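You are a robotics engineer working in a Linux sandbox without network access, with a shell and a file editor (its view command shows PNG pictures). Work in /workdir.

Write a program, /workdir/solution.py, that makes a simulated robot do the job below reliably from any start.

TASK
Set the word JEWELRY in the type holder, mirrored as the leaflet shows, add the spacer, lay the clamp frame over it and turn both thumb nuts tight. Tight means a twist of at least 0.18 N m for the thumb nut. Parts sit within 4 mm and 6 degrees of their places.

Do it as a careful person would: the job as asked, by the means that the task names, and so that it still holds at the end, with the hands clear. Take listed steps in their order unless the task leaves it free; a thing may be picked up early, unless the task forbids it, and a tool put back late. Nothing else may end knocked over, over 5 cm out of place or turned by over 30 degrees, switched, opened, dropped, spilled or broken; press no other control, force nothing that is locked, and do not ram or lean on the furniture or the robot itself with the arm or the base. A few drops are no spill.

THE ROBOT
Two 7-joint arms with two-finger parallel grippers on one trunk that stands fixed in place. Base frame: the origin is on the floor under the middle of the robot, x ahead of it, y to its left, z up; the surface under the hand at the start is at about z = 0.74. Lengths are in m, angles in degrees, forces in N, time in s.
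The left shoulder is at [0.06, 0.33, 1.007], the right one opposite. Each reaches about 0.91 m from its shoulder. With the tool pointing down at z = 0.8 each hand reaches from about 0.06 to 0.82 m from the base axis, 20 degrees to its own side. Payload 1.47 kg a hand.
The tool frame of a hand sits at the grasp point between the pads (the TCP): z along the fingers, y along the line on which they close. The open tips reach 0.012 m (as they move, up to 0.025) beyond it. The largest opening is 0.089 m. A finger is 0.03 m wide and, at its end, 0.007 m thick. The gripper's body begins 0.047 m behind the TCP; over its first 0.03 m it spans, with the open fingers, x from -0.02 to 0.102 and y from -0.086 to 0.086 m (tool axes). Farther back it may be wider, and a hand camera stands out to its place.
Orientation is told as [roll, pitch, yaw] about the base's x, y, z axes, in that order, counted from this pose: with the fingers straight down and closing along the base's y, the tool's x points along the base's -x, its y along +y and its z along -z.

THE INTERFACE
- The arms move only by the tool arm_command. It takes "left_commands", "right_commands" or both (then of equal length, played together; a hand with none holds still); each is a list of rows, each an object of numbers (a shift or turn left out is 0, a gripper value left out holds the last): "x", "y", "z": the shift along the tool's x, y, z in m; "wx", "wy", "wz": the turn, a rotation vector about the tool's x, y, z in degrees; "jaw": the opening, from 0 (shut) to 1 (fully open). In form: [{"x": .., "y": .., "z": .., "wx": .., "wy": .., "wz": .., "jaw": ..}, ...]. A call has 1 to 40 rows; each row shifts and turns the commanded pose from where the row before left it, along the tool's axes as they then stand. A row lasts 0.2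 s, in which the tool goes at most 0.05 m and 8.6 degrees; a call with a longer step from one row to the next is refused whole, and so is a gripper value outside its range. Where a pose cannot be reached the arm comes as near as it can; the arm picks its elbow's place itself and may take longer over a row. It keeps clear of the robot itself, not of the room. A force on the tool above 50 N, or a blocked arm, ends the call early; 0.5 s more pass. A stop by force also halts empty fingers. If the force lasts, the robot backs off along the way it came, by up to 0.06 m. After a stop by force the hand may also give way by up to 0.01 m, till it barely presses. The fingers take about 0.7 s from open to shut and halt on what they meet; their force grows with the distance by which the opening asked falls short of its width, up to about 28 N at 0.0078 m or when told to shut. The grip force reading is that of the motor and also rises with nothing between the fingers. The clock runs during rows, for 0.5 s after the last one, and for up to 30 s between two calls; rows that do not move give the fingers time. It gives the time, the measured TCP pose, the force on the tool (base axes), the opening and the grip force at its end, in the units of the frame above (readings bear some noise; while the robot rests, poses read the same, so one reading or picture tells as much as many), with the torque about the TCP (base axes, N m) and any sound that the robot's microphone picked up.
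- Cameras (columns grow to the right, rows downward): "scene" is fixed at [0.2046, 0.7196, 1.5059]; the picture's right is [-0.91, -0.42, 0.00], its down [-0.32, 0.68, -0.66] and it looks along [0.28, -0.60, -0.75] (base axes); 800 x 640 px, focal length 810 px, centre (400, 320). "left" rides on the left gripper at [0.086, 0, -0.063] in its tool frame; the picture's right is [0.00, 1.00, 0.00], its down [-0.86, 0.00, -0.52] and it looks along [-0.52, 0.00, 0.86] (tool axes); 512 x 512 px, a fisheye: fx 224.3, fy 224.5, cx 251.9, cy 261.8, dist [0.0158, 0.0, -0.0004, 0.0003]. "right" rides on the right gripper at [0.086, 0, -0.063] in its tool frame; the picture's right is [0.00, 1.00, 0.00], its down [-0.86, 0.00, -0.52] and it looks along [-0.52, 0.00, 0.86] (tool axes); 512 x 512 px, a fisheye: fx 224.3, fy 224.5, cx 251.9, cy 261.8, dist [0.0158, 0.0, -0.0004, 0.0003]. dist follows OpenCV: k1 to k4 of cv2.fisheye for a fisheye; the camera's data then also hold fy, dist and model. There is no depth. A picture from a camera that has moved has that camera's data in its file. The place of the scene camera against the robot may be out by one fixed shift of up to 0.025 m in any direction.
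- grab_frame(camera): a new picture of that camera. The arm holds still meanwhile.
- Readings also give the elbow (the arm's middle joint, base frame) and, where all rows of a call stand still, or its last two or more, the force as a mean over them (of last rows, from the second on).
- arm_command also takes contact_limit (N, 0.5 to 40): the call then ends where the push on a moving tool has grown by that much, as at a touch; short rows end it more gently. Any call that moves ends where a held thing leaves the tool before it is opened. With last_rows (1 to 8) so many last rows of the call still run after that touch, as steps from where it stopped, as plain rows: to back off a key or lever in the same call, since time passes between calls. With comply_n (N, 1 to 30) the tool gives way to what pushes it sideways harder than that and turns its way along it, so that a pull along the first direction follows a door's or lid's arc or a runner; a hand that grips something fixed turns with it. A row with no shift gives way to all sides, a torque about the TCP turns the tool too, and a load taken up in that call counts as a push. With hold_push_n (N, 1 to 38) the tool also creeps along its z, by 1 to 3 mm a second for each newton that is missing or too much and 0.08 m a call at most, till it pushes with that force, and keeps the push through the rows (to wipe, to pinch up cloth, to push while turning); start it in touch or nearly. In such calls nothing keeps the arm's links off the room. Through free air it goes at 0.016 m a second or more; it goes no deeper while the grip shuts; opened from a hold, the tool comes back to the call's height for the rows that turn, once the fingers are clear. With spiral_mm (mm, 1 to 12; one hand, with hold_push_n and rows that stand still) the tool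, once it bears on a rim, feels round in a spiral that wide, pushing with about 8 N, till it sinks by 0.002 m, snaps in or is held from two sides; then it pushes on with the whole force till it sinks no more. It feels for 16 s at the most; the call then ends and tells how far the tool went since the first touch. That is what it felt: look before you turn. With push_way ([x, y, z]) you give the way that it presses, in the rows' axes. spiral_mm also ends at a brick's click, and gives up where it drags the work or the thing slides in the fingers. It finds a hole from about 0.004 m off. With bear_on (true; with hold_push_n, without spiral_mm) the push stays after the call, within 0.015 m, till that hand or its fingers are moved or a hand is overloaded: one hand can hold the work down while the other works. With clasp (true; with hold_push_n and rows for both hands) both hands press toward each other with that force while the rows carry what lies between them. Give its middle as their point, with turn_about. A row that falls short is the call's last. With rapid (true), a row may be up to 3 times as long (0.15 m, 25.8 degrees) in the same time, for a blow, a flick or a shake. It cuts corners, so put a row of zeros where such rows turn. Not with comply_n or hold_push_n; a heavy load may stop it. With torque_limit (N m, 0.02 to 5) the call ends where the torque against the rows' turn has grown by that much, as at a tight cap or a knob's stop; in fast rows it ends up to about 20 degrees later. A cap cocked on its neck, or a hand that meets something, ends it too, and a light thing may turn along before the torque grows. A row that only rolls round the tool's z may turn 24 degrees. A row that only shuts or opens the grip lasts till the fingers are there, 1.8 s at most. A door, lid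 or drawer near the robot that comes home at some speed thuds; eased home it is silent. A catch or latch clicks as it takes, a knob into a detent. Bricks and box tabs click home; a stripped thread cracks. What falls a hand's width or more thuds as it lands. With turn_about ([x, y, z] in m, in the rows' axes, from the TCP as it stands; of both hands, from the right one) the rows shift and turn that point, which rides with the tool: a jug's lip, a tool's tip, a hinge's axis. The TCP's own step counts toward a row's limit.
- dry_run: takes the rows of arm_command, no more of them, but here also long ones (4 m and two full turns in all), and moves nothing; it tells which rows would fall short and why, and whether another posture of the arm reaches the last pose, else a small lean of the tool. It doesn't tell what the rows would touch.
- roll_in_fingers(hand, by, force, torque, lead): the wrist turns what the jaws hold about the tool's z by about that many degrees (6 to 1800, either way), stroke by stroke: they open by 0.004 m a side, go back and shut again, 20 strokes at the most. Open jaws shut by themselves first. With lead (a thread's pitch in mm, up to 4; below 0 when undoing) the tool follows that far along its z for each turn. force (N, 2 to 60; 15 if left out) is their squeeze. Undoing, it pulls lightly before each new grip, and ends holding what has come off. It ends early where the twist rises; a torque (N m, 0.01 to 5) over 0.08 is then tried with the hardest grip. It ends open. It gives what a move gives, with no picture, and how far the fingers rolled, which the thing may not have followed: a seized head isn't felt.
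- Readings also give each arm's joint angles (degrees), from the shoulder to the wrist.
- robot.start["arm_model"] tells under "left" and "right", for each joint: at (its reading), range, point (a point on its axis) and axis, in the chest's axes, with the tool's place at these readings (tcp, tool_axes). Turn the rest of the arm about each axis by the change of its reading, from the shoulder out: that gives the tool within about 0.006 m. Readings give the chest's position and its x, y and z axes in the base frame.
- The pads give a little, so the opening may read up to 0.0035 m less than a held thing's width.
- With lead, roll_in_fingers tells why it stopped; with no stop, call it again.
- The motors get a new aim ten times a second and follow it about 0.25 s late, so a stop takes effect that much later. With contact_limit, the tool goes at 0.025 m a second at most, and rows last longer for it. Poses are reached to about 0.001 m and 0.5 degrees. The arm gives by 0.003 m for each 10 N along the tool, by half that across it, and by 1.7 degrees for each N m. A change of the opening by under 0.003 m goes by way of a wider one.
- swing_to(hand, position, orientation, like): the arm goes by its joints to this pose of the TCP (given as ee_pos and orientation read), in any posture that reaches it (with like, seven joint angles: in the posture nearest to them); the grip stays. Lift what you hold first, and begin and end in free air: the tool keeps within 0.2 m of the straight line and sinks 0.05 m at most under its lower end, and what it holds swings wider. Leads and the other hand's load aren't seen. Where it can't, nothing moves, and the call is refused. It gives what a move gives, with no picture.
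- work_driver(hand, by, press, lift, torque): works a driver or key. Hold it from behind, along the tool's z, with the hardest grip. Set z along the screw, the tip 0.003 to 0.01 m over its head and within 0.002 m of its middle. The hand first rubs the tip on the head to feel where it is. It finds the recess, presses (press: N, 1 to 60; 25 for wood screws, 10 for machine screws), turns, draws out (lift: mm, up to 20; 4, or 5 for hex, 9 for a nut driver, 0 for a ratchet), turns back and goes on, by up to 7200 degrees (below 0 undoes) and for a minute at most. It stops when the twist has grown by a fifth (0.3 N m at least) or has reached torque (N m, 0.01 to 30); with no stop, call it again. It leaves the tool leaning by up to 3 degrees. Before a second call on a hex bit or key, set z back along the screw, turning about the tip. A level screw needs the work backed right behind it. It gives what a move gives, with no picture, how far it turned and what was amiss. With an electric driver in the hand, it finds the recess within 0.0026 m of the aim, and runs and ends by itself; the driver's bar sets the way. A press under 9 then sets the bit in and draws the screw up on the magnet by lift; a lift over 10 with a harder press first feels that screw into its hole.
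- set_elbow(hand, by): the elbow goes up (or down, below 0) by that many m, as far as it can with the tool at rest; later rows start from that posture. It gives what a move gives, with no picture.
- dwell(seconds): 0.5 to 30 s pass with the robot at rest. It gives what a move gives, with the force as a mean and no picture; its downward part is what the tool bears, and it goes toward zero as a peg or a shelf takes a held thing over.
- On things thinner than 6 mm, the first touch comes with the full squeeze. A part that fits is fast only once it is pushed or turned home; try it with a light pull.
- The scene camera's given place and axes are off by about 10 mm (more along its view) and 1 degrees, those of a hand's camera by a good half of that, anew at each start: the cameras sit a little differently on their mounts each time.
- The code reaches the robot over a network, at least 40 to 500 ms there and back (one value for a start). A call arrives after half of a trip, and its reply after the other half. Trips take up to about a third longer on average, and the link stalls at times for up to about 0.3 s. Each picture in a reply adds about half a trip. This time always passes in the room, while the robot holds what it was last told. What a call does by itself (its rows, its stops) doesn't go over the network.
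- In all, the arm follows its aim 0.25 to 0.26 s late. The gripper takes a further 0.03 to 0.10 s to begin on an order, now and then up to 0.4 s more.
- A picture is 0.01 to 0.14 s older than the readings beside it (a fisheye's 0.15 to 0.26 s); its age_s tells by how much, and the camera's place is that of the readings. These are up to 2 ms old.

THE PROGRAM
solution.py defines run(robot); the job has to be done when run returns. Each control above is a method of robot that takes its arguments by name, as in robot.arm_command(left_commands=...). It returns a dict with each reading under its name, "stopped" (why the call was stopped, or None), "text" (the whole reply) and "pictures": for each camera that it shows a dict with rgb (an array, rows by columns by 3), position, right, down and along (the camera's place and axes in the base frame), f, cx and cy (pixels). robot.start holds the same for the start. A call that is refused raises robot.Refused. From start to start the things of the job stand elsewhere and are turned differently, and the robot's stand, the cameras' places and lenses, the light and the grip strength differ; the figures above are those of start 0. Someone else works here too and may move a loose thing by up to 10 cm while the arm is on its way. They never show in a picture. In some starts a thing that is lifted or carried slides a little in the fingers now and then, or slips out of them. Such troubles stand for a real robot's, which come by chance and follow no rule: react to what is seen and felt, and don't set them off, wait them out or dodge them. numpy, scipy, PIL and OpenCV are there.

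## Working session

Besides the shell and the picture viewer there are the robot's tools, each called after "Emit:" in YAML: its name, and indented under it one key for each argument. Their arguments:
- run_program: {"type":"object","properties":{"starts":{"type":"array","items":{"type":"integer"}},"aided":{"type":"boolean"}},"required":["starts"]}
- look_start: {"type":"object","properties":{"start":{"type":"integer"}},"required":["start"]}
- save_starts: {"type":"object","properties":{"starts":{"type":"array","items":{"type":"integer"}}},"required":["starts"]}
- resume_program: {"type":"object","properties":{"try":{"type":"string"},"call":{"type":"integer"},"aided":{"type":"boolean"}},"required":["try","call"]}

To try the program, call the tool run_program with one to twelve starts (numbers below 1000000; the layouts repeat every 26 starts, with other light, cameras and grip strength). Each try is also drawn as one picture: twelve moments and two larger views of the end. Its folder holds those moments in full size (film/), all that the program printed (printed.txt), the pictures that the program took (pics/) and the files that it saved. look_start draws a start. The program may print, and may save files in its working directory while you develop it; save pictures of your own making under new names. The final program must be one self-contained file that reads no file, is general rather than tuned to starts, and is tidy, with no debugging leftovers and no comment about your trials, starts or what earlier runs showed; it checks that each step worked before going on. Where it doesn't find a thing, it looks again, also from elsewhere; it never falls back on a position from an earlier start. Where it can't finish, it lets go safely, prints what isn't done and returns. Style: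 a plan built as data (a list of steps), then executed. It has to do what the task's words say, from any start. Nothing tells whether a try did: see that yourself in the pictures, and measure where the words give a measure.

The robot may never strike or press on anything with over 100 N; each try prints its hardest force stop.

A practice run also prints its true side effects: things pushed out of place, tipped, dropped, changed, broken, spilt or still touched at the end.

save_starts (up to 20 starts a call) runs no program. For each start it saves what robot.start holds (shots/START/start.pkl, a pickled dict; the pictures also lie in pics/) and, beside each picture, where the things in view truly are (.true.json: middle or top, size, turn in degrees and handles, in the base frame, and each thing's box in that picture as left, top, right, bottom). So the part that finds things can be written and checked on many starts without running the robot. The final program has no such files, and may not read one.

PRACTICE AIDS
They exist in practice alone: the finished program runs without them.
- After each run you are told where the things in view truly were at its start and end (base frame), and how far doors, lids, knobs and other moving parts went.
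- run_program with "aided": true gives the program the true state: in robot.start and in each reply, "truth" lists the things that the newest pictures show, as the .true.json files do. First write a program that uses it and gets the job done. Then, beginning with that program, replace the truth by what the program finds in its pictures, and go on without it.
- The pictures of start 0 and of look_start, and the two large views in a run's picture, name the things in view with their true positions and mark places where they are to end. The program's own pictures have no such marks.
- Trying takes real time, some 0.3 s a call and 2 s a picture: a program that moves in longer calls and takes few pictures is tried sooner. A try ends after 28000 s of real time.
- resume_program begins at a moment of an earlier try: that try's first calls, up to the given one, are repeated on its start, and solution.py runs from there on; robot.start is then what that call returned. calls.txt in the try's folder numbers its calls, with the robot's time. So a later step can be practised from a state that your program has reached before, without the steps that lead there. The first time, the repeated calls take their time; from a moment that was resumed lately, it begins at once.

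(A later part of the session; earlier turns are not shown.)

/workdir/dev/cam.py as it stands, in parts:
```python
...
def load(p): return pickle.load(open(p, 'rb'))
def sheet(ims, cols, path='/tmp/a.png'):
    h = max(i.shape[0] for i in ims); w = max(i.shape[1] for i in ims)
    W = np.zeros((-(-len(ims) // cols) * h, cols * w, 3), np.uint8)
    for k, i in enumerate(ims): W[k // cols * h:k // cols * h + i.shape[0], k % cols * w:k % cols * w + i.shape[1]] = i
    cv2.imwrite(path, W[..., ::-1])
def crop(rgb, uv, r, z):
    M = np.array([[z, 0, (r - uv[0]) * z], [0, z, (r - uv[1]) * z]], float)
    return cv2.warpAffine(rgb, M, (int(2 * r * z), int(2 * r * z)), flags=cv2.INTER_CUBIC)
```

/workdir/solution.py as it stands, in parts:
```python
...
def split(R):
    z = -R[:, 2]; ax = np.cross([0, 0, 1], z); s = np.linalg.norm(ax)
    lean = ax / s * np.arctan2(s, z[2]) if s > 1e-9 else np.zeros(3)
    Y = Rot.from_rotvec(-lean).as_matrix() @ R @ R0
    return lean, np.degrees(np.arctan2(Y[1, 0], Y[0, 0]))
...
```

```bash
cd /workdir; d=$(ls -d runs/* | tail -1); grep -v -E '^(left_|chest|right_elbow|right_joint|right joints)' $d/log.txt | sed -e 's/ st 0\.[0-9]*//' -e 's/ J \[.*\]//' | awk '/^go/ && !/stopped/ && NR>45 {next} {print}' | cut -c1-420
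```

```text
swing right 2.5 [0.5007, -0.3492, 0.9998] [1.6, -6.5, -3.8, 118.7, -0.6, 67.9, -91.9]
swing left 4.7 [0.5501, 0.2506, 0.9495] [9.3, 6.3, -0.1, 112.3, 0.0, 61.8, -80.7]
{'stopped': None, 'text': 'left hand would fall short: row 1, 2 (row 1: the arm is stretched; short by 0.099 m and 0.0 degrees; no clear posture reaches the last pose from here)', 'left hand would fall short': 'row 1, 2 (row 1: the arm is stretched; short by 0.099 m and 0.0 degrees; no clear posture reaches the last pose from here)', 'truth': [{'name': 'letter j type', 'centre': [0.715, 0.272, 0.752], 'size': [0.012,
{'stopped': None, 'text': 'left hand would fall short: row 2 (row 2: joint 7 at its end (1 is at the shoulder); short by 0.0 m and 158.0 degrees; another posture of the arm reaches the last pose)', 'left hand would fall short': 'row 2 (row 2: joint 7 at its end (1 is at the shoulder); short by 0.0 m and 158.0 degrees; another posture of the arm reaches the last pose)', 'truth': [{'name': 'letter j type', 'centre': [0
go left 5 [0.532  0.1013 0.8059] err [-2.   1.3  3.9] [-0.1  0.   0. ]  F [-0.4, -0.2, -0.3] w 0.0 7.2
go left 1 [0.5334 0.1005 0.7786] err [-0.6  0.5 16.6] [-0.1  0.1 -0. ] stopped in row 1 (left hand): the force on the tool changed  F [0.4, 0.4, 0.9] w 0.0 9.5
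touch [0.5336, 0.1005, 0.7795] [-0.5, 0.3, 0.2]
go left 1 [0.5338 0.0989 0.811 ] err [-0.2 -1.1 -1. ] [-0.1  0.   0. ]  F [0.1, 0.0, 0.3] w 0.0 11.6
go left 11 [0.5347 0.1841 0.797 ] err [ 0.7  1.1 -5. ] [-0.1  0.  -0.2]  F [0.7, -0.3, 0.3] w 0.0 15.0
go left 1 [0.5349 0.1832 0.7862] err [ 0.9  0.2 24.2] [-0.1  0.  -0.2] stopped in row 1 (left hand): the force on the tool changed  F [-0.5, -0.6, 0.9] w 0.0 16.7
touch [0.5347, 0.1833, 0.7862] [1.0, -2.4, -1.3]
go left 1 [0.5334 0.1828 0.8119] err [-0.6 -0.2 -0.1] [ 0.   0.  -0.2]  F [0.5, 0.4, -0.2] w 0.0 18.7
go left 1 [0.5332 0.1838 0.849 ] err [-0.8  0.8 -1. ] [-0.1  0.  -0.1]  F [-0.5, -0.8, 0.7] w 0.0 19.6
go left 12 [0.7137 0.2717 0.8505] err [-1.3 -0.3  0.5] [-0.1  0.1 -0. ]  F [0.4, 0.2, -0.2] w 0.0362 22.8
go left 2 [0.7144 0.2713 0.8003] err [-0.6 -0.7  0.3] [-0.   0.1 -0.1]  F [0.1, 0.0, 0.1] w 0.0362 24.3
go left 1 [0.7153 0.2719 0.8005] err [-0.2 -0.7  0.7] [-0.   0.1 -0.2]  F [0.1, -0.9, -0.2] w 0.0362 25.3
go left 1 [0.7149 0.2726 0.8003] err [-0.4 -0.   0.8] [-0.   0.2 -0.1]  F [-0.5, 0.6, 0.6] w 0.0362 26.3
go left 1 [0.7147 0.2725 0.7993] err [-0.7  0.2 -0.1] [-0.   0.2 -0.2]  F [-0.8, 0.7, 0.6] w 0.0362 27.4
go left 1 [0.715  0.2725 0.8006] err [-0.5  0.4  0.9] [-0.   0.2 -0.3]  F [0.4, 0.1, 0.0] w 0.0362 28.4
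go left 1 [0.715  0.2737 0.776 ] err [0.  1.7 1. ] [ 0.   0.  -0.1]  F [0.3, 0.1, 0.4] w 0.0362 30.2
go left 1 [0.715  0.2739 0.7757] err [0.  1.9 0.7] [-0.   0.1 -0.1]  F [-0.4, -0.3, -0.4] w 0.0205 32.0
28.4 [0.0, -0.02, -0.01]
go left 2 [0.7152 0.2735 0.836 ] err [0.2 1.5 1. ] [-0.   0.1 -0.1]  F [-0.2, -0.5, -0.3] w 0.0205 33.6
go left 7 [0.5344 0.0439 0.8379] err [ 0.4 -1.1  0.9] [-0.1 -0.2  0.5]  F [1.2, 0.3, 0.3] w 0.0205 35.8
go left 1 [0.5338 0.0437 0.8009] err [-0.2 -1.3 -1.1] [-0.2 -0.1  0.4]  F [0.6, 0.3, 0.0] w 0.0205 37.1
go left 1 [0.5343 0.0449 0.802 ] err [ 0.1 -1.1 -0.9] [0.1 0.  0.2]  F [0.0, -0.5, 0.4] w 0.0205 38.1
go left 1 [0.5343 0.0449 0.8021] err [ 0.3 -1.2 -0.8] [0.3 0.1 0.2]  F [-0.7, 0.6, -0.5] w 0.0205 39.1
go left 1 [0.5348 0.046  0.8022] err [ 0.9 -0.1 -0.6] [-0.1 -0.1  0.1]  F [-0.3, 0.5, -0.7] w 0.0205 40.1
go left 1 [0.5345 0.0461 0.8029] err [1.  0.5 0.2] [-0.2 -0.1  0.1]  F [-0.2, 0.7, -0.1] w 0.0205 41.2
go left 1 [0.535  0.0451 0.8007] err [1.  0.1 0.7] [-0.2 -0.1 -0.1]  F [0.2, 0.3, -0.9] w 0.0205 42.2
go left 1 [0.5351 0.0451 0.7994] err [1.1 0.1 1.4] [-0.2 -0.1 -0.1]  F [-0.5, -0.2, -0.6] w 0.0205 43.0
go left 1 [0.5339 0.0447 0.7979] err [-0.1 -0.3  1.9] [-0.2 -0.1 -0.1]  F [-0.3, -1.1, -0.7] w 0.0205 43.8
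go left 1 [0.5337 0.0449 0.7935] err [-0.3 -0.1 12.5] [-0.2 -0.1 -0.1] stopped in row 1 (left hand): the force on the tool changed  F [0.6, -0.4, -0.3] w 0.0205 45.0
touch [0.5336, 0.0449, 0.7935] [-1.0, -1.1, -0.1] [0.03, 0.0, 0.02]
go left 1 [0.5336 0.0449 0.7935] err [-0.4 -0.1 -0.7] [-0.2 -0.1 -0.1]  F [0.4, 0.4, -0.5] w 0.0205 46.9
go left 8 [0.5344 0.0441 0.7937] err [ 0.4  7.1 -0.5] [ 0.2 -0.   0. ] stopped in row 5 (left hand): the force on the tool changed  F [0.3, 0.5, 0.4] w 0.0205 48.5
side [0.5344, 0.0441, 0.7937] [-0.3, 0.9, 0.6] [0.03, -0.02, 0.0]
go left 1 [0.5345 0.0441 0.7937] err [ 0.5  0.  -0.5] [-0.1 -0.1  0. ]  F [-0.6, -0.2, 0.0] w 0.031 51.3
go left 1 [0.5367 0.045  0.8343] err [2.7 0.9 0.1] [-0.1 -0.1  0. ]  F [1.0, 0.2, 0.4] w 0.031 52.6
[{'name': 'letter j type', 'centre': [0.535, 0.042, 0.766], 'size': [0.012, 0.027, 0.025], 'yaw': -90.0, 'tilt': 0, 'foot_top_z': [0.754, 0.779]}]
go left 1 [0.5357 0.0458 0.849 ] err [ 1.7  1.7 -1. ] [-0.1 -0.1  0. ]  F [-0.6, 0.1, -0.5] w 0.031 53.8
go left 5 [0.444  0.2121 0.8493] err [-0.5 -3.3 -0.7] [-0.  -0.4 -0.1]  F [0.0, -0.4, -0.1] w 0.0353 56.2
go left 2 [0.4437 0.2135 0.7998] err [-0.8 -1.9 -0.2] [ 0.  -0.1 -0.1]  F [-0.6, -0.7, 0.7] w 0.0353 57.8
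go left 1 [0.4454 0.2154 0.8   ] err [ 0.3 -1.5 -0.2] [ 0.1 -0.2 -0.2]  F [0.7, 0.5, -0.7] w 0.0353 59.6
go left 1 [0.4446 0.2162 0.7998] err [ 0.  -0.7 -0.4] [ 0.1 -0.3 -0.2]  F [0.5, -0.1, 0.0] w 0.0353 60.6
28.2 [-0.02, -0.02, -0.03]
go left 1 [0.5342 0.0671 0.7883] err [ 0.2 -0.9  7.3] [-0.1  0.2 -0. ] stopped in row 1 (left hand): the force on the tool changed  F [-0.1, -0.3, -1.2] w 0.0211 80.4
touch [0.5344, 0.0671, 0.7883] [-0.4, -0.5, 1.7] [0.0, 0.0, -0.03]
go left 8 [0.5342 0.0653 0.7882] err [ 0.2  5.3 -0.8] [0.1 0.3 0.2] stopped in row 7 (left hand): the force on the tool changed  F [0.8, 0.9, -0.3] w 0.0211 84.4
side [0.5342, 0.0653, 0.7882] [-1.3, -0.1, 0.1] [0.01, 0.0, 0.03]
[{'name': 'letter e type', 'centre': [0.534, 0.056, 0.766], 'size': [0.015, 0.027, 0.025], 'yaw': -90.0, 'tilt': 0, 'foot_top_z': [0.754, 0.779]}, {'name': 'letter e type', 'centre': [0.661, 0.434, 0.753], 'size': [0.015, 0.027, 0.025], 'yaw': 93.0, 'tilt': 0, 'foot_top_z': [0.74, 0.765]}]
go right 2 [ 0.6131 -0.1484  0.856 ] err [ 0.1 -1.4 -1. ] [-0.5  0.1  0.1] stopped in row 4 (right hand): the held thing left the tool; F [0.5, -0.4, -0.2] w 0.0001 105.6
touch [0.5336, 0.1004, 0.7807] [-0.2, 0.2, -0.9] [-0.02, 0.03, 0.0]
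[{'name': 'clamp frame', 'centre': [0.615, -0.151, 0.756], 'size': [0.228, 0.044, 0.008], 'yaw': 13.0, 'tilt': 0, 'foot_top_z': [0.752, 0.76]}]
28.2 [-0.03, 0.0, -0.01]
go right 1 [0.5336 0.0013 0.8084] err [-0.4  0.3 10.4] [0. 0. 0.] stopped in row 1 (right hand): the force on the tool changed F [-0.1, 0.3, 0.4] w 0.0268 142.4
touch [0.5336, 0.0013, 0.8084] [0.4, -0.2, 0.8] [-0.02, 0.0, -0.03]
time: 154.4
right_ee_pos: [0.5337, 0.0008, 0.8077]
right_orientation: [0.3, 0.8, -90.5]
right_contact_force: [0.8, -0.7, 0.4]
right_mean force: [1.13, 0.62, 4.18]
right_wrist_torque: [0.02, 0.01, 0.01]
right_width: 0.0268
right_grasp_force: 27.6
the right tool went since the first touch: [-0.0002, -0.0004, -0.0007]
stopped in row 3 (right hand): it sank and bears again, or is held from two sides; the commanded pose is now the measured one
time: 216.7
right_ee_pos: [0.5333, 0.0011, 0.8051]
right_orientation: [-0.2, -1.3, 28.9]
right_contact_force: [0.2, 0.3, -0.7]
right_mean force: [0.01, 0.01, 0.13]
right_wrist_torque: [0.03, 0.03, 0.03]
right_width: 0.0404
right_grasp_force: 0.0
fingers rolled: 1140.0
strokes: 7
[{'name': 'thumb nut', 'centre': [0.639, 0.114, 0.747], 'size': [0.027, 0.027, 0.014], 'yaw': -150.0, 'tilt': 0, 'foot_top_z': [0.74, 0.754]}, {'name': 'thumb nut', 'centre': [0.534, 0.001, 0.78], 'size': [0.027, 0.027, 0.014], 'yaw': -136.0, 'tilt': 0, 'foot_top_z': [0.773, 0.787]}]
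time: 277.6
right_ee_pos: [0.5332, 0.0007, 0.803]
right_orientation: [-0.2, -1.4, 28.3]
right_contact_force: [1.2, -0.6, 0.7]
right_mean force: [-0.08, -0.27, -0.14]
right_wrist_torque: [0.0, -0.02, -0.03]
right_width: 0.0396
right_grasp_force: 0.2
fingers rolled: 900.0
strokes: 6
[{'name': 'thumb nut', 'centre': [0.639, 0.114, 0.747], 'size': [0.027, 0.027, 0.014], 'yaw': -150.0, 'tilt': 0, 'foot_top_z': [0.74, 0.754]}, {'name': 'thumb nut', 'centre': [0.534, 0.001, 0.777], 'size': [0.027, 0.027, 0.014], 'yaw': 44.0, 'tilt': 0, 'foot_top_z': [0.77, 0.784]}]
time: 300.8
right_ee_pos: [0.5338, 0.0002, 0.802]
right_orientation: [-1.1, 0.1, 130.6]
right_contact_force: [0.4, -0.2, -0.7]
right_mean force: [0.04, 0.2, -0.06]
right_wrist_torque: [-0.01, 0.01, 0.01]
right_width: 0.0399
right_grasp_force: 0.1
fingers rolled: 111.0
strokes: 3
stopped: the twist at the wrist rose to the torque asked for
[{'name': 'thumb nut', 'centre': [0.639, 0.114, 0.747], 'size': [0.027, 0.027, 0.014], 'yaw': -150.0, 'tilt': 0, 'foot_top_z': [0.74, 0.754]}, {'name': 'thumb nut', 'centre': [0.534, 0.001, 0.777], 'size': [0.027, 0.027, 0.014], 'yaw': -84.0, 'tilt': 0, 'foot_top_z': [0.77, 0.784]}]
```

```bash
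cd /workdir/dev; d=../runs/007_start0; grep -B9 -A1 'held thing left' $d/log.txt | sed -e 's/ st 0\.[0-9]*//' -e 's/ J \[.*\]//' | cut -c1-170; python3 -c "
from cam import *
L=load('$d/views.pkl')
print([ (i,l['tag']) for i,l in enumerate(L)])
ims=[crop(L[i]['pic']['rgb'],(256,335),70,2.4) for i in (3,4,5,6,9,10,11,12)]+[crop(L[i]['pic']['rgb'],(256,270),168,1) for i in (14,15)]+[crop(L[i]['pic']['rgb'],(256,335),70,2.4) for i in (21,23,26)]+[crop(L[13]['pic']['rgb'],(256,290),70,2.4),crop(L[-1]['pic']['rgb'],(256,290),70,2.4)]
sheet(ims,5)
"
```

```text
go left 8 [0.4983 0.4013 0.9479] err [-1.7  1.3 -2.1] [-0.2 -0.   0.2]  F [0.0, 0.2, 0.2] w 0.0312 90.7
go right 13 [ 0.6148 -0.1489  0.8574] err [ 1.8 -1.9  0.4] [0.1 0.  0.1]  F [-0.9, 0.6, -0.4] w 0.062 94.7
go right 2 [ 0.6137 -0.1475  0.7986] err [ 0.7 -0.5  1.6] [0.1 0.  0. ]  F [0.1, 0.1, -0.6] w 0.062 96.1
go right 1 [ 0.6126 -0.1467  0.7967] err [ 0.2 -0.1  1. ] [ 0.2  0.  -0. ]  F [0.0, 0.2, 0.3] w 0.062 97.2
go right 1 [ 0.6126 -0.1469  0.7966] err [-0.  -0.2  0.7] [ 0.2  0.1 -0. ]  F [-0.1, 0.0, 0.1] w 0.062 98.2
go right 1 [ 0.614  -0.1476  0.7966] err [ 1.2 -0.8  0.5] [ 0.3  0.1 -0. ]  F [-0.1, -0.1, 0.2] w 0.062 99.2
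go right 1 [ 0.6133 -0.1478  0.7956] err [ 1.  -1.3 -0.7] [-0.1 -0.1 -0. ]  F [1.0, -0.1, -0.3] w 0.062 100.3
go right 1 [ 0.6116 -0.1488  0.7755] err [-1.4 -1.8 -1.5] [-0.4 -0.2 -0. ]  F [0.2, 0.1, -0.3] w 0.062 101.9
go right 1 [ 0.6117 -0.1487  0.7759] err [-1.3 -1.7 -1.1] [-0.4 -0.2 -0. ]  F [0.9, 0.0, 0.1] w 0.0439 103.6
go right 2 [ 0.6131 -0.1484  0.856 ] err [ 0.1 -1.4 -1. ] [-0.5  0.1  0.1] stopped in row 4 (right hand): the held thing left the tool; F [0.5, -0.4, -0.2] w 0.0001 105.6
go right 13 [0.5341 0.0984 0.8651] err [ 0.1 -1.6  0.1] [ 0.   0.2 -0.1]  F [0.2, 0.1, -0.5] w 0.0001 109.2
[(0, 'closed'), (1, 'closed'), (2, 'pre'), (3, 'grip'), (4, 'held'), (5, 'over'), (6, 'in'), (7, 'after'), (8, 'pre'), (9, 'grip'), (10, 'held'), (11, 'over'), (12, 'in'), (13, 'after'), (14, 'pre'), (15, 'held'), (16, 'over'), (17, 'in'), (18, 'after'), (19, 'pre'), (20, 'grip'), (21, 'held'), (22, 'over'), (23, 'in'), (24, 'rolled'), (25, 'rolled'), (26, 'rolled'), (27, 'end')]
```

View /tmp/a.png

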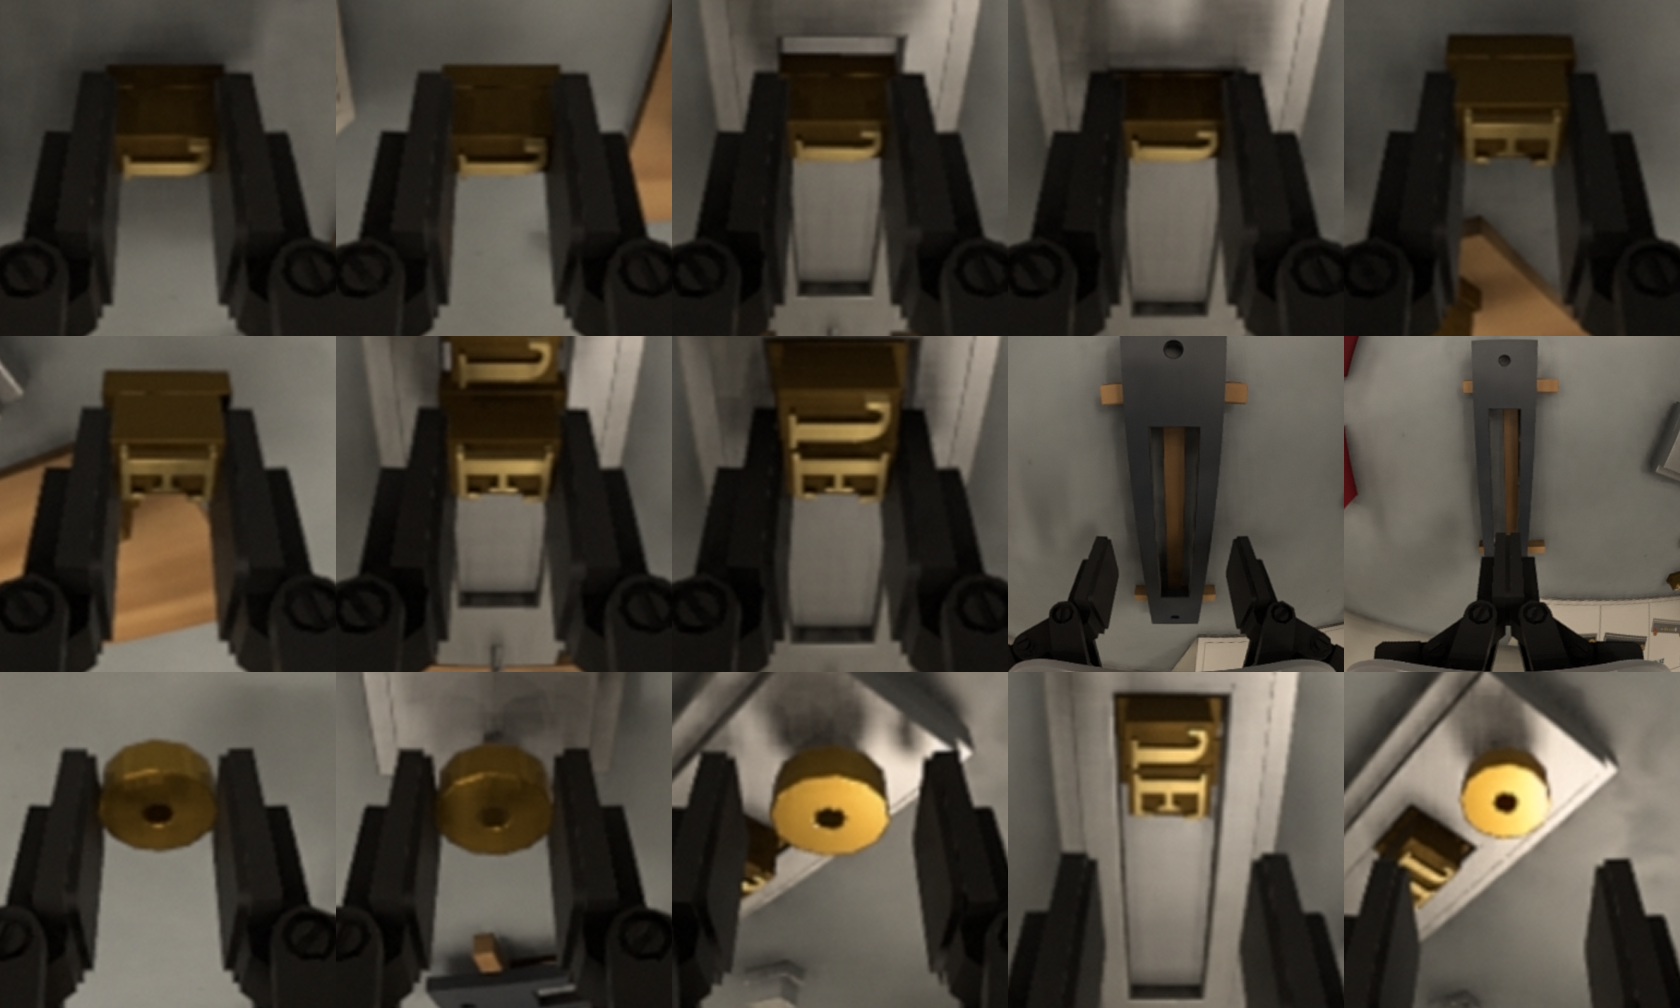

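```bash
mkdir -p /workdir/dev/src; cd /workdir/dev
cat > src/10_geometry.py <<'E'
# ---------------------------------------------------------------- geometry

X, Y, Z = np.eye(3)
MM = 0.001


def turn(axis, degrees):
    return Rotation.from_rotvec(np.radians(degrees) * np.asarray(axis, float)).as_matrix()


def rotvec(R):
    return Rotation.from_matrix(R).as_rotvec()


def heading(v):
    return np.degrees(np.arctan2(v[1], v[0]))


def wrap(degrees):
    return (degrees + 180) % 360 - 180


def unit(v):
    return v / (np.linalg.norm(v, axis=-1, keepdims=True) + 1e-12)


def grid(*axes):
    return np.stack(np.meshgrid(*axes, indexing='ij'), -1).reshape(-1, len(axes)).astype(float)


class Pose:
    """A rigid placement. `a @ b` chains two of them, `a(points)` maps points."""

    def __init__(self, p=(0, 0, 0), R=np.eye(3)):
        self.p, self.R = np.array(p, float), np.array(R, float)

    def __call__(self, points):
        return np.asarray(points) @ self.R.T + self.p

    def __matmul__(self, other):
        return Pose(self(other.p), self.R @ other.R)

    def inv(self):
        return Pose(-self.R.T @ self.p, self.R.T)

    def moved(self, shift, spin=(0, 0, 0)):
        return Pose(self.p + shift, Rotation.from_rotvec(spin).as_matrix() @ self.R)

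    def to(self, other):
        """The shift and the rotation vector that lead to another pose."""
        return np.r_[other.p - self.p, rotvec(other.R @ self.R.T)]

    @property
    def yaw(self):
        return heading(self.R[:, 0])

    @property
    def tilt(self):
        return np.degrees(np.arccos(np.clip(self.R[2, 2], -1, 1)))


def shadowed(eye, points, boxes):
    """Which points are hidden from the eye by boxes, each given as (low corner, high corner)."""
    ray = eye - points
    ray = np.where(np.abs(ray) < 1e-9, 1e-9, ray)
    hidden = np.zeros(len(points), bool)
    for low, high in boxes:
        a, b = (low + 0.15 * MM - points) / ray, (high - 0.15 * MM - points) / ray
        enter, leave = np.minimum(a, b).max(1), np.maximum(a, b).min(1)
        hidden |= (leave > np.maximum(enter, 0)) & (enter < 1)
    return hidden


def box_distance(points, boxes):
    """The distance from each point to the nearest box, negative inside."""
    nearest = np.full(len(points), np.inf)
    for low, high in boxes:
        out = np.maximum(low - points, points - high)
        nearest = np.minimum(nearest, np.linalg.norm(np.maximum(out, 0), axis=1) + np.minimum(out.max(1), 0))
    return nearest


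def box(x, y, z):
    """A box from three ranges in mm; a single number stands for a range about zero of that length."""
    spans = [(-s / 2, s / 2) if np.isscalar(s) else s for s in (x, y, z)]
    return np.array(spans, float).T * MM

E
cat > src/00_head.py <<'E'
import numpy as np
import cv2
from scipy.spatial.transform import Rotation

E
cat > src/40_hand.py <<'E'
# ---------------------------------------------------------------- the hands

DOWN = np.diag([-1.0, 1.0, -1.0])
FULL_OPENING = 0.0887
ARM_LENGTH = 0.640
TRAVEL_Z = 0.835


def tip_length(opening):
    """How far the finger tips reach beyond the TCP."""
    return np.sqrt(0.055 ** 2 - (opening / 2 - 0.0085) ** 2) - 0.0299


def lean_and_yaw(R):
    axis = np.cross(Z, -R[:, 2])
    lean = unit(axis) * np.arctan2(np.linalg.norm(axis), -R[2, 2])
    return lean, heading((Rotation.from_rotvec(-lean).as_matrix() @ R @ DOWN)[:, 0])


def tool_axes(yaw, lean=(0, 0, 0)):
    return Rotation.from_rotvec(lean).as_matrix() @ turn(Z, yaw) @ DOWN


class Trouble(Exception):
    """An attempt at a step did not work out."""


class Hand:
    """One arm with its gripper and camera. `aim` is the pose that the rows have led to."""

    def __init__(self, robot, name):
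        self.robot, self.name = robot, name
        self.side = 1 if name == 'left' else -1
        self.shoulder = np.array([0.06, 0.33 * self.side, 1.007])
        self.reply = robot.start
        self.aim = self.pose
        self.mount = Pose()
        self.rested = True

    def read(self, key):
        return np.array(self.reply[f'{self.name}_{key}'], float)

    @property
    def pose(self):
        R = Rotation.from_euler('xyz', self.read('orientation'), degrees=True).as_matrix()
        return Pose(self.read('ee_pos'), R @ DOWN)

    @property
    def opening(self):
        return float(self.read('width'))

    def bearing(self, p):
        return heading(p - self.shoulder)

    def reaches(self, pose, spare=0.0):
        wrist = pose.p - 0.2468 * pose.R[:, 2] - self.shoulder
        along = wrist @ pose.R[:, 2]
        across = np.linalg.norm(wrist - along * pose.R[:, 2]) - 0.076
        return 0.17 < np.hypot(along, across) < ARM_LENGTH - spare

    def within_reach(self, pose):
        """The pose, with the tool leaning outward as far as the arm's length calls for."""
        axis = np.cross(unit((pose.p - self.shoulder) * [1, 1, 0]), Z)
        for lean in range(0, 40, 2):
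            leaning = Pose(pose.p, turn(axis, lean) @ pose.R)
            if self.reaches(leaning):
                break
        return leaning

    def path(self, goal, start=None, step=0.045):
        """Poses along the straight way to the goal, turning the way round that the last joint allows."""
        start = start or self.aim
        (lean0, yaw0), (lean1, yaw1) = lean_and_yaw(start.R), lean_and_yaw(goal.R)
        swivel = wrap(yaw1 - yaw0)
        joint = self.read('joint angles')[6] + self.side * (swivel - self.bearing(goal.p) + self.bearing(start.p))
        if abs(joint) > 190 and abs(swivel) > 15:
            swivel -= 360 * self.side * np.sign(joint)
        angle = np.hypot(swivel, np.degrees(np.linalg.norm(lean1 - lean0)))
        count = int(max(np.linalg.norm(goal.p - start.p) / step, angle / 8.0)) + 1
        return [Pose(start.p + s * (goal.p - start.p), tool_axes(yaw0 + s * swivel, lean0 + s * (lean1 - lean0)))
                for s in np.arange(1, count + 1) / count]

    def rows(self, poses):
        rows = []
        for a, b in zip([self.aim] + poses, poses):
            step = a.inv() @ b
            values = np.r_[step.p, np.degrees(rotvec(step.R))]
            rows.append(dict(zip(('x', 'y', 'z', 'wx', 'wy', 'wz'), values.tolist())))
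        return rows

    def play(self, poses, opening=None, rest=0, **options):
        """Runs through the poses; returns why the motion was stopped, or None."""
        poses = poses + poses[-1:] * rest
        for first in range(0, len(poses), 40):
            part = poses[first:first + 40]
            rows = self.rows(part)
            if opening is not None:
                rows[0]['jaw'] = float(np.clip(opening / FULL_OPENING, 0, 1))
            self.reply = self.robot.arm_command(**{f'{self.name}_commands': rows}, **options)
            stopped = self.reply['stopped']
            self.aim = self.pose if stopped else part[-1]
            self.rested = rest >= 2 and not stopped
            if stopped:
                return stopped
        return None

    def go(self, goal, **options):
        return self.play(self.path(goal), **options)

    def swing(self, goal):
        """Goes to the goal by the joints and ends with the elbow up."""
        bearing = self.bearing(goal.p)
        last = self.side * (lean_and_yaw(goal.R)[1] - bearing) % 360 - 180
        angles = Rotation.from_matrix(goal.R @ DOWN).as_euler('xyz', degrees=True)
        self.reply = self.robot.swing_to(hand=self.name, position=goal.p.tolist(), orientation=angles.tolist(),
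                                         like=[-self.side * bearing, 15, 0, 100, 0, 70, float(np.clip(last, -170, 170))])
        self.aim, self.rested = self.pose, False

    def look(self):
        if not self.rested:
            self.reply, self.rested = self.robot.dwell(seconds=0.5), True
        return self.robot.grab_frame(camera=self.name)

E
cat > build.sh <<'E'
#!/bin/bash
cd /workdir/dev; cat src/*.py > main.py; cat main.py $1 > ../solution.py
E
chmod +x build.sh
cat > t_collect.py <<'E'
import pickle, time
def run(robot):
    log = []; out = open('log.txt', 'w', buffering=1); things = {}
    H = {n: Hand(robot, n) for n in ('left', 'right')}
    def snap(h, tag):
        r = h.look()
        for t in r['truth']: things[(t['name'], *t['centre'])] = t
        log.append(dict(tag=tag, hand=h.name, pic=r['pictures'][h.name], aim=(h.aim.p, h.aim.R), last={k: v for k, v in h.reply.items() if k not in ('pictures', 'truth', 'text')}, truth=r['truth']))
        print(tag, h.name, h.reply['time'], np.round(h.aim.to(h.pose) * 1e3, 1), h.read('joint angles'), file=out)
    def park(h): return Pose([0.42, 0.46 * h.side, 0.98], tool_axes(-90 * h.side + 180))
    for h in H.values(): h.swing(park(h))
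    for h in H.values():
        s = h.side
        for x, y in [(0.49, 0.36), (0.70, 0.34), (0.70, 0.11), (0.49, 0.11)]:
            p = np.array([x, y * s, 0.90])
            h.go(h.within_reach(Pose(p, tool_axes(h.bearing(p) + 20 * s))), rest=2); snap(h, 'survey')
        hc = np.array([t for t in things.values() if t['name'] == 'type holder'][0]['centre'])
        for dx, dy, z, yaw, lean in [(0.02, 0.02, 0.83, 10, 0), (0, 0.04, 0.825, 90, 0), (-0.07, 0.03, 0.83, 180, 0), (-0.02, -0.02, 0.83, 270, 0)]:
            p = [hc[0] + dx, hc[1] + s * dy, z]
            h.go(h.within_reach(Pose(p, tool_axes(s * yaw))), rest=2); snap(h, 'calib')
        ts = [t for t in things.values() if t['name'].split()[0] in ('letter', 'spacer', 'thumb', 'clamp') and t['centre'][1] * s > -0.0001 * s]
        for t in sorted(ts, key=lambda t: t['centre'][1] * s):
            c = np.array(t['centre'])
            yaw = t['yaw'] if np.cos(np.radians(t['yaw'] - h.bearing(c) - 45 * s * (c[0] < 0.66))) > 0 else t['yaw'] + 180
            R = tool_axes(yaw)
            h.go(h.within_reach(Pose(c + [0, 0, 0.09] + 0.04 * R[:, 1] * np.sign(-R[0, 1]), R)), opening=0.0887, rest=2); snap(h, (t['name'], t['centre'], t['yaw'], t['tilt']))
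            h.go(h.within_reach(Pose(c + [0, 0, 0.058], R)), opening=0.06 if 'clamp' in t['name'] else 0.036, rest=3); snap(h, (t['name'], t['centre'], t['yaw'], t['tilt']))
            h.go(h.aim.moved([0, 0, 0.03]))
        h.go(h.within_reach(h.aim.moved([0, 0, 0.08]))); h.go(park(h), opening=0.0887)
    if abs(robot.start['left_ee_pos'][0] - 0.3824) < 0.002:
        h = H['left']
        for yaw, o in ((25, 0.03), (115, 0.03), (205, 0.03), (295, 0.0887)):
            h.go(Pose([0.5, 0.3, 0.87], tool_axes(yaw)), opening=o, rest=3)
            r = robot.grab_frame(camera='scene'); log.append(dict(tag='hand', hand='scene', pic=r['pictures']['scene'], aim=(h.pose.p, h.pose.R)))
    pickle.dump(log, open('views.pkl', 'wb'))
E
./build.sh t_collect.py
```

```text
(no output)
```

Emit:
run_program:
  starts: [0,3,6,7,10,17,18,20]
  aided: true

```text
start 0: the program ran to its end; ended at 160 s after 111 calls; force stops 0; side effects: none; picture: runs/008_start0/film.png
truly, at the start (base frame, m): letter j type middle [0.715, 0.272, 0.752], turned -86.0 degrees; letter e type middle [0.44, 0.207, 0.752], turned -118.0 degrees; letter w type middle [0.36, 0.416, 0.753], turned -141.0 degrees; letter e type middle [0.661, 0.434, 0.753], turned 93.0 degrees; letter l type middle [0.369, 0.334, 0.752], turned 8.0 degrees; letter r type middle [0.691, 0.222, 0.752], turned 71.0 degrees; letter y type middle [0.719, 0.151, 0.752], turned -161.0 degrees; spacer middle [0.448, 0.147, 0.75], turned 161.0 degrees; clamp frame middle [0.613, -0.147, 0.756], turned 13.0 degrees; thumb nut middle [0.639, 0.114, 0.747], turned -150.0 degrees; thumb nut middle [0.402, -0.039, 0.747], turned -87.0 degrees; letter f type middle [0.504, 0.28, 0.76], turned -88.0 degrees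; type holder middle [0.534, 0.1, 0.759], turned -90.0 degrees; type board middle [0.564, 0.33, 0.744], turned -90.0 degrees; frame rest middle [0.613, -0.147, 0.746], turned -77.0 degrees; letter p type middle [0.624, 0.33, 0.76], turned -89.0 degrees
truly, at the end (base frame, m): letter j type middle [0.715, 0.272, 0.752], turned -86.0 degrees; letter e type middle [0.44, 0.207, 0.752], turned -118.0 degrees; letter w type middle [0.36, 0.416, 0.753], turned -141.0 degrees; letter e type middle [0.661, 0.434, 0.753], turned 93.0 degrees; letter l type middle [0.369, 0.334, 0.752], turned 8.0 degrees; letter r type middle [0.691, 0.222, 0.752], turned 71.0 degrees; letter y type middle [0.719, 0.151, 0.752], turned -161.0 degrees; spacer middle [0.448, 0.147, 0.75], turned 161.0 degrees; clamp frame middle [0.613, -0.147, 0.756], turned 13.0 degrees; thumb nut middle [0.402, -0.039, 0.747], turned -87.0 degrees; letter f type middle [0.504, 0.28, 0.76], turned -88.0 degrees; type board middle [0.564, 0.33, 0.744], turned -90.0 degrees; letter p type middle [0.624, 0.33, 0.76], turned -89.0 degrees; type holder middle [0.534, 0.1, 0.759], turned -90.0 degrees; ring box middle [0.509, -0.5, 0.757], turned -84.0 degrees; ring pad middle [0.504, -0.415, 0.749], turned -95.0 degrees

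start 3: the program ran to its end; ended at 134 s after 103 calls; force stops 0; side effects: none; picture: runs/008_start3/film.png
truly, at the start (base frame, m): letter j type middle [0.617, 0.257, 0.76], turned -73.0 degrees; letter e type middle [0.611, 0.15, 0.752], turned 93.0 degrees; letter w type middle [0.741, 0.379, 0.753], turned -90.0 degrees; letter e type middle [0.715, 0.258, 0.752], turned 179.0 degrees; letter l type middle [0.401, 0.241, 0.752], turned 91.0 degrees; letter r type middle [0.48, 0.194, 0.752], turned -89.0 degrees; letter y type middle [0.584, 0.403, 0.756], turned -29.0 degrees; spacer middle [0.613, 0.018, 0.75], turned 73.0 degrees; clamp frame middle [0.594, -0.256, 0.756], turned -26.0 degrees; thumb nut middle [0.43, 0.042, 0.747], turned 77.0 degrees; thumb nut middle [0.683, -0.089, 0.747], turned -32.0 degrees; type holder middle [0.534, 0.05, 0.759], turned -90.0 degrees; letter f type middle [0.507, 0.26, 0.76], turned -88.0 degrees; type board middle [0.566, 0.31, 0.744], turned -90.0 degrees; frame rest middle [0.594, -0.256, 0.746], turned -116.0 degrees; letter p type middle [0.626, 0.311, 0.76], turned -89.0 degrees
truly, at the end (base frame, m): letter j type middle [0.617, 0.257, 0.76], turned -73.0 degrees; letter e type middle [0.611, 0.15, 0.752], turned 93.0 degrees; letter w type middle [0.741, 0.379, 0.753], turned -90.0 degrees; letter l type middle [0.401, 0.241, 0.752], turned 91.0 degrees; letter r type middle [0.48, 0.194, 0.752], turned -89.0 degrees; letter y type middle [0.584, 0.403, 0.756], turned -29.0 degrees; spacer middle [0.613, 0.018, 0.75], turned 73.0 degrees; clamp frame middle [0.594, -0.256, 0.756], turned -26.0 degrees; thumb nut middle [0.43, 0.042, 0.747], turned 77.0 degrees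; thumb nut middle [0.683, -0.089, 0.747], turned -32.0 degrees; ring pad middle [0.504, -0.465, 0.749], turned -95.0 degrees; ring box middle [0.514, -0.38, 0.757], turned -104.0 degrees; ring box middle [0.509, -0.55, 0.757], turned -84.0 degrees; earring pad middle [0.619, -0.46, 0.748], turned -86.0 degrees; letter f type middle [0.507, 0.26, 0.76], turned -88.0 degrees; earring box middle [0.631, -0.375, 0.765], turned 97.0 degrees

start 6: the program ran to its end; ended at 168 s after 104 calls; force stops 0; side effects: none; picture: runs/008_start6/film.png
truly, at the start (base frame, m): letter j type middle [0.631, 0.265, 0.76], turned -114.0 degrees; letter e type middle [0.711, 0.107, 0.752], turned -104.0 degrees; letter w type middle [0.491, 0.303, 0.752], turned -114.0 degrees; letter e type middle [0.649, -0.105, 0.752], turned 15.0 degrees; letter l type middle [0.592, 0.376, 0.747], turned 44.0 degrees; letter r type middle [0.574, 0.403, 0.752], turned -7.0 degrees; letter y type middle [0.565, 0.021, 0.752], turned 98.0 degrees; spacer middle [0.769, -0.08, 0.75], turned 82.0 degrees; clamp frame middle [0.623, -0.243, 0.756], turned 30.0 degrees; thumb nut middle [0.471, 0.087, 0.747], turned 156.0 degrees; thumb nut middle [0.72, -0.085, 0.747], turned 69.0 degrees; letter f type middle [0.604, 0.23, 0.76], turned -88.0 degrees; frame rest middle [0.623, -0.243, 0.746], turned -60.0 degrees; type holder middle [0.634, 0.05, 0.759], turned -90.0 degrees; type board middle [0.664, 0.28, 0.744], turned -90.0 degrees; letter p type middle [0.724, 0.28, 0.76], turned -89.0 degrees
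truly, at the end (base frame, m): letter j type middle [0.631, 0.265, 0.76], turned -114.0 degrees; letter e type middle [0.711, 0.107, 0.752], turned -104.0 degrees; letter w type middle [0.436, 0.281, 0.753], turned -115.0 degrees; letter e type middle [0.649, -0.105, 0.752], turned 15.0 degrees; letter l type middle [0.592, 0.376, 0.747], turned 44.0 degrees; letter r type middle [0.574, 0.403, 0.752], turned -7.0 degrees; letter y type middle [0.565, 0.021, 0.752], turned 98.0 degrees; spacer middle [0.769, -0.08, 0.75], turned 82.0 degrees; clamp frame middle [0.623, -0.243, 0.756], turned 30.0 degrees; thumb nut middle [0.471, 0.087, 0.747], turned 156.0 degrees; thumb nut middle [0.72, -0.085, 0.747], turned 69.0 degrees; ring pad middle [0.604, -0.465, 0.749], turned -95.0 degrees; ring box middle [0.614, -0.38, 0.757], turned -104.0 degrees; ring box middle [0.609, -0.55, 0.757], turned -84.0 degrees; letter f type middle [0.604, 0.23, 0.76], turned -88.0 degrees; earring pad middle [0.719, -0.46, 0.748], turned -86.0 degrees

start 7: the program ran to its end; ended at 161 s after 103 calls; force stops 0; side effects: none; picture: runs/008_start7/film.png
truly, at the start (base frame, m): letter j type middle [0.613, 0.036, 0.752], turned -159.0 degrees; letter e type middle [0.439, 0.017, 0.752], turned -43.0 degrees; letter w type middle [0.678, 0.279, 0.753], turned -157.0 degrees; letter e type middle [0.523, 0.417, 0.747], turned -112.0 degrees; letter l type middle [0.614, 0.147, 0.752], turned -160.0 degrees; letter r type middle [0.682, 0.094, 0.752], turned -125.0 degrees; letter y type middle [0.633, 0.098, 0.752], turned 101.0 degrees; spacer middle [0.702, 0.176, 0.75], turned 143.0 degrees; clamp frame middle [0.603, -0.221, 0.756], turned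 5.0 degrees; thumb nut middle [0.646, -0.071, 0.747], turned 30.0 degrees; thumb nut middle [0.708, -0.075, 0.747], turned -7.0 degrees; letter f type middle [0.489, 0.272, 0.76], turned -90.0 degrees; type holder middle [0.534, 0.05, 0.759], turned -90.0 degrees; frame rest middle [0.603, -0.221, 0.746], turned -85.0 degrees; type board middle [0.551, 0.32, 0.744], turned -92.0 degrees; ring box middle [0.514, -0.38, 0.757], turned -104.0 degrees
truly, at the end (base frame, m): letter w type middle [0.678, 0.279, 0.753], turned -157.0 degrees; letter e type middle [0.523, 0.417, 0.747], turned -112.0 degrees; letter r type middle [0.682, 0.094, 0.752], turned -125.0 degrees; spacer middle [0.702, 0.176, 0.75], turned 143.0 degrees; clamp frame middle [0.603, -0.221, 0.756], turned 5.0 degrees; ring box middle [0.509, -0.55, 0.757], turned -84.0 degrees; ring pad middle [0.504, -0.465, 0.749], turned -95.0 degrees; ring box middle [0.514, -0.38, 0.757], turned -104.0 degrees; letter f type middle [0.489, 0.272, 0.76], turned -90.0 degrees; type board middle [0.551, 0.32, 0.744], turned -92.0 degrees; earring box middle [0.624, -0.545, 0.754], turned -95.0 degrees; earring pad middle [0.619, -0.46, 0.748], turned -86.0 degrees; letter p type middle [0.611, 0.319, 0.76], turned -91.0 degrees; earring box middle [0.631, -0.375, 0.765], turned 97.0 degrees; frame rest middle [0.603, -0.221, 0.746], turned -85.0 degrees

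start 10: the program ran to its end; ended at 168 s after 103 calls; force stops 0; side effects: none; picture: runs/008_start10/film.png
truly, at the start (base frame, m): letter j type middle [0.771, 0.206, 0.752], turned -55.0 degrees; letter e type middle [0.633, -0.099, 0.752], turned -81.0 degrees; letter w type middle [0.599, 0.034, 0.753], turned 85.0 degrees; letter e type middle [0.491, 0.299, 0.752], turned 47.0 degrees; letter l type middle [0.417, -0.161, 0.752], turned -90.0 degrees; letter r type middle [0.628, 0.125, 0.76], turned -164.0 degrees; letter y type middle [0.421, 0.006, 0.752], turned -81.0 degrees; spacer middle [0.662, -0.139, 0.75], turned 7.0 degrees; clamp frame middle [0.547, -0.236, 0.756], turned 1.0 degrees; thumb nut middle [0.671, -0.402, 0.747], turned -122.0 degrees; thumb nut middle [0.661, 0.064, 0.747], turned 162.0 degrees; frame rest middle [0.547, -0.236, 0.746], turned -89.0 degrees; type holder middle [0.534, -0.05, 0.759], turned -90.0 degrees; letter f type middle [0.504, 0.13, 0.76], turned -88.0 degrees; ring box middle [0.514, -0.48, 0.757], turned -104.0 degrees; earring box middle [0.631, -0.475, 0.765], turned 97.0 degrees
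truly, at the end (base frame, m): letter j type middle [0.771, 0.206, 0.752], turned -55.0 degrees; letter e type middle [0.633, -0.099, 0.752], turned -81.0 degrees; letter w type middle [0.599, 0.034, 0.753], turned 85.0 degrees; letter e type middle [0.491, 0.299, 0.752], turned 47.0 degrees; letter l type middle [0.417, -0.161, 0.752], turned -90.0 degrees; letter r type middle [0.628, 0.125, 0.76], turned -164.0 degrees; letter y type middle [0.458, 0.069, 0.753], turned -81.0 degrees; spacer middle [0.662, -0.139, 0.75], turned 7.0 degrees; clamp frame middle [0.547, -0.236, 0.756], turned 1.0 degrees; thumb nut middle [0.671, -0.402, 0.747], turned -122.0 degrees; thumb nut middle [0.661, 0.064, 0.747], turned 162.0 degrees; ring box middle [0.514, -0.48, 0.757], turned -104.0 degrees; ring pad middle [0.504, -0.565, 0.749], turned -95.0 degrees; earring box middle [0.631, -0.475, 0.765], turned 97.0 degrees; ring box middle [0.509, -0.65, 0.757], turned -84.0 degrees; earring pad middle [0.619, -0.56, 0.748], turned -86.0 degrees

start 17: the program ran to its end; ended at 148 s after 103 calls; force stops 0; side effects: none; picture: runs/008_start17/film.png
truly, at the start (base frame, m): letter j type middle [0.774, 0.376, 0.752], turned -54.0 degrees; letter e type middle [0.703, 0.409, 0.752], turned 17.0 degrees; letter w type middle [0.619, 0.138, 0.753], turned 46.0 degrees; letter e type middle [0.491, 0.331, 0.76], turned -7.0 degrees; letter l type middle [0.413, 0.079, 0.752], turned -140.0 degrees; letter r type middle [0.408, 0.321, 0.752], turned 76.0 degrees; letter y type middle [0.603, 0.23, 0.757], turned 149.0 degrees; spacer middle [0.674, 0.131, 0.75], turned -91.0 degrees; clamp frame middle [0.552, -0.164, 0.756], turned -5.0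 degrees; thumb nut middle [0.608, 0.025, 0.747], turned -121.0 degrees; thumb nut middle [0.632, -0.034, 0.747], turned -81.0 degrees; letter f type middle [0.508, 0.264, 0.76], turned -86.0 degrees; type holder middle [0.534, 0.1, 0.759], turned -90.0 degrees; frame rest middle [0.552, -0.164, 0.746], turned -95.0 degrees; type board middle [0.566, 0.317, 0.744], turned -88.0 degrees; letter p type middle [0.626, 0.319, 0.76], turned -87.0 degrees
truly, at the end (base frame, m): letter j type middle [0.774, 0.376, 0.752], turned -54.0 degrees; letter e type middle [0.703, 0.409, 0.752], turned 17.0 degrees; letter l type middle [0.413, 0.079, 0.752], turned -140.0 degrees; letter y type middle [0.603, 0.23, 0.757], turned 149.0 degrees; spacer middle [0.674, 0.131, 0.75], turned -91.0 degrees; clamp frame middle [0.552, -0.164, 0.756], turned -5.0 degrees; ring box middle [0.509, -0.5, 0.757], turned -84.0 degrees; ring pad middle [0.504, -0.415, 0.749], turned -95.0 degrees; ring box middle [0.514, -0.33, 0.757], turned -104.0 degrees; earring box middle [0.624, -0.495, 0.754], turned -95.0 degrees; earring pad middle [0.619, -0.41, 0.748], turned -86.0 degrees; type board middle [0.566, 0.317, 0.744], turned -88.0 degrees; earring box middle [0.631, -0.325, 0.765], turned 97.0 degrees; letter p type middle [0.626, 0.319, 0.76], turned -87.0 degrees; frame rest middle [0.552, -0.164, 0.746], turned -95.0 degrees

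start 18: the program ran to its end; ended at 168 s after 103 calls; force stops 0; side effects: none; picture: runs/008_start18/film.png
truly, at the start (base frame, m): letter j type middle [0.47, 0.214, 0.752], turned -26.0 degrees; letter e type middle [0.749, 0.242, 0.752], turned 179.0 degrees; letter w type middle [0.512, 0.26, 0.756], turned 171.0 degrees; letter e type middle [0.676, 0.265, 0.76], turned -16.0 degrees; letter l type middle [0.68, 0.065, 0.752], turned 92.0 degrees; letter r type middle [0.732, 0.052, 0.752], turned -154.0 degrees; letter y type middle [0.748, 0.192, 0.752], turned 22.0 degrees; spacer middle [0.504, -0.038, 0.75], turned -141.0 degrees; clamp frame middle [0.657, -0.2, 0.756], turned 0.0 degrees; thumb nut middle [0.669, -0.272, 0.747], turned -17.0 degrees; thumb nut middle [0.706, -0.056, 0.747], turned -27.0 degrees; letter f type middle [0.557, 0.257, 0.76], turned -86.0 degrees; type board middle [0.616, 0.309, 0.744], turned -88.0 degrees; letter p type middle [0.676, 0.311, 0.76], turned -87.0 degrees; frame rest middle [0.657, -0.2, 0.746], turned -90.0 degrees; ring box middle [0.564, -0.38, 0.757], turned -104.0 degrees
truly, at the end (base frame, m): letter j type middle [0.47, 0.214, 0.752], turned -26.0 degrees; letter e type middle [0.749, 0.242, 0.752], turned 179.0 degrees; letter w type middle [0.512, 0.26, 0.756], turned 171.0 degrees; letter e type middle [0.676, 0.265, 0.76], turned -16.0 degrees; letter l type middle [0.68, 0.065, 0.752], turned 92.0 degrees; letter r type middle [0.732, 0.052, 0.752], turned -154.0 degrees; spacer middle [0.504, -0.038, 0.75], turned -141.0 degrees; clamp frame middle [0.657, -0.2, 0.756], turned 0.0 degrees; thumb nut middle [0.669, -0.272, 0.747], turned -17.0 degrees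; thumb nut middle [0.706, -0.056, 0.747], turned -27.0 degrees; ring pad middle [0.554, -0.465, 0.749], turned -95.0 degrees; ring box middle [0.564, -0.38, 0.757], turned -104.0 degrees; ring box middle [0.559, -0.55, 0.757], turned -84.0 degrees; letter f type middle [0.557, 0.257, 0.76], turned -86.0 degrees; earring pad middle [0.669, -0.46, 0.748], turned -86.0 degrees; type board middle [0.616, 0.309, 0.744], turned -88.0 degrees

start 20: the program ran to its end; ended at 194 s after 104 calls; force stops 0; side effects: none; picture: runs/008_start20/film.png
truly, at the start (base frame, m): letter j type middle [0.673, 0.277, 0.746], turned 3.0 degrees; letter e type middle [0.608, 0.095, 0.752], turned -40.0 degrees; letter w type middle [0.702, 0.176, 0.753], turned -147.0 degrees; letter e type middle [0.378, -0.004, 0.752], turned 16.0 degrees; letter l type middle [0.444, 0.099, 0.752], turned -165.0 degrees; letter r type middle [0.639, 0.005, 0.752], turned 91.0 degrees; letter y type middle [0.299, 0.223, 0.752], turned 37.0 degrees; spacer middle [0.681, -0.224, 0.75], turned 85.0 degrees; clamp frame middle [0.483, -0.263, 0.756], turned 3.0 degrees; thumb nut middle [0.687, -0.001, 0.747], turned -104.0 degrees; thumb nut middle [0.632, -0.074, 0.747], turned -163.0 degrees; letter p type middle [0.624, 0.23, 0.76], turned -89.0 degrees; type board middle [0.564, 0.23, 0.744], turned -90.0 degrees; letter f type middle [0.504, 0.18, 0.76], turned -88.0 degrees; type holder middle [0.534, 0.0, 0.759], turned -90.0 degrees; frame rest middle [0.483, -0.263, 0.746], turned -87.0 degrees
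truly, at the end (base frame, m): letter j type middle [0.673, 0.277, 0.746], turned 3.0 degrees; letter e type middle [0.608, 0.095, 0.752], turned -40.0 degrees; letter w type middle [0.702, 0.176, 0.753], turned -147.0 degrees; letter e type middle [0.378, -0.004, 0.752], turned 16.0 degrees; letter l type middle [0.444, 0.099, 0.752], turned -165.0 degrees; letter r type middle [0.639, 0.005, 0.752], turned 91.0 degrees; letter y type middle [0.299, 0.223, 0.752], turned 37.0 degrees; spacer middle [0.681, -0.224, 0.75], turned 85.0 degrees; clamp frame middle [0.483, -0.263, 0.756], turned 3.0 degrees; thumb nut middle [0.687, -0.001, 0.747], turned -104.0 degrees; thumb nut middle [0.632, -0.074, 0.747], turned -163.0 degrees; ring box middle [0.514, -0.43, 0.757], turned -104.0 degrees; ring pad middle [0.504, -0.515, 0.749], turned -95.0 degrees; ring box middle [0.509, -0.6, 0.757], turned -84.0 degrees; earring box middle [0.631, -0.425, 0.765], turned 97.0 degrees; earring pad middle [0.619, -0.51, 0.748], turned -86.0 degrees
```

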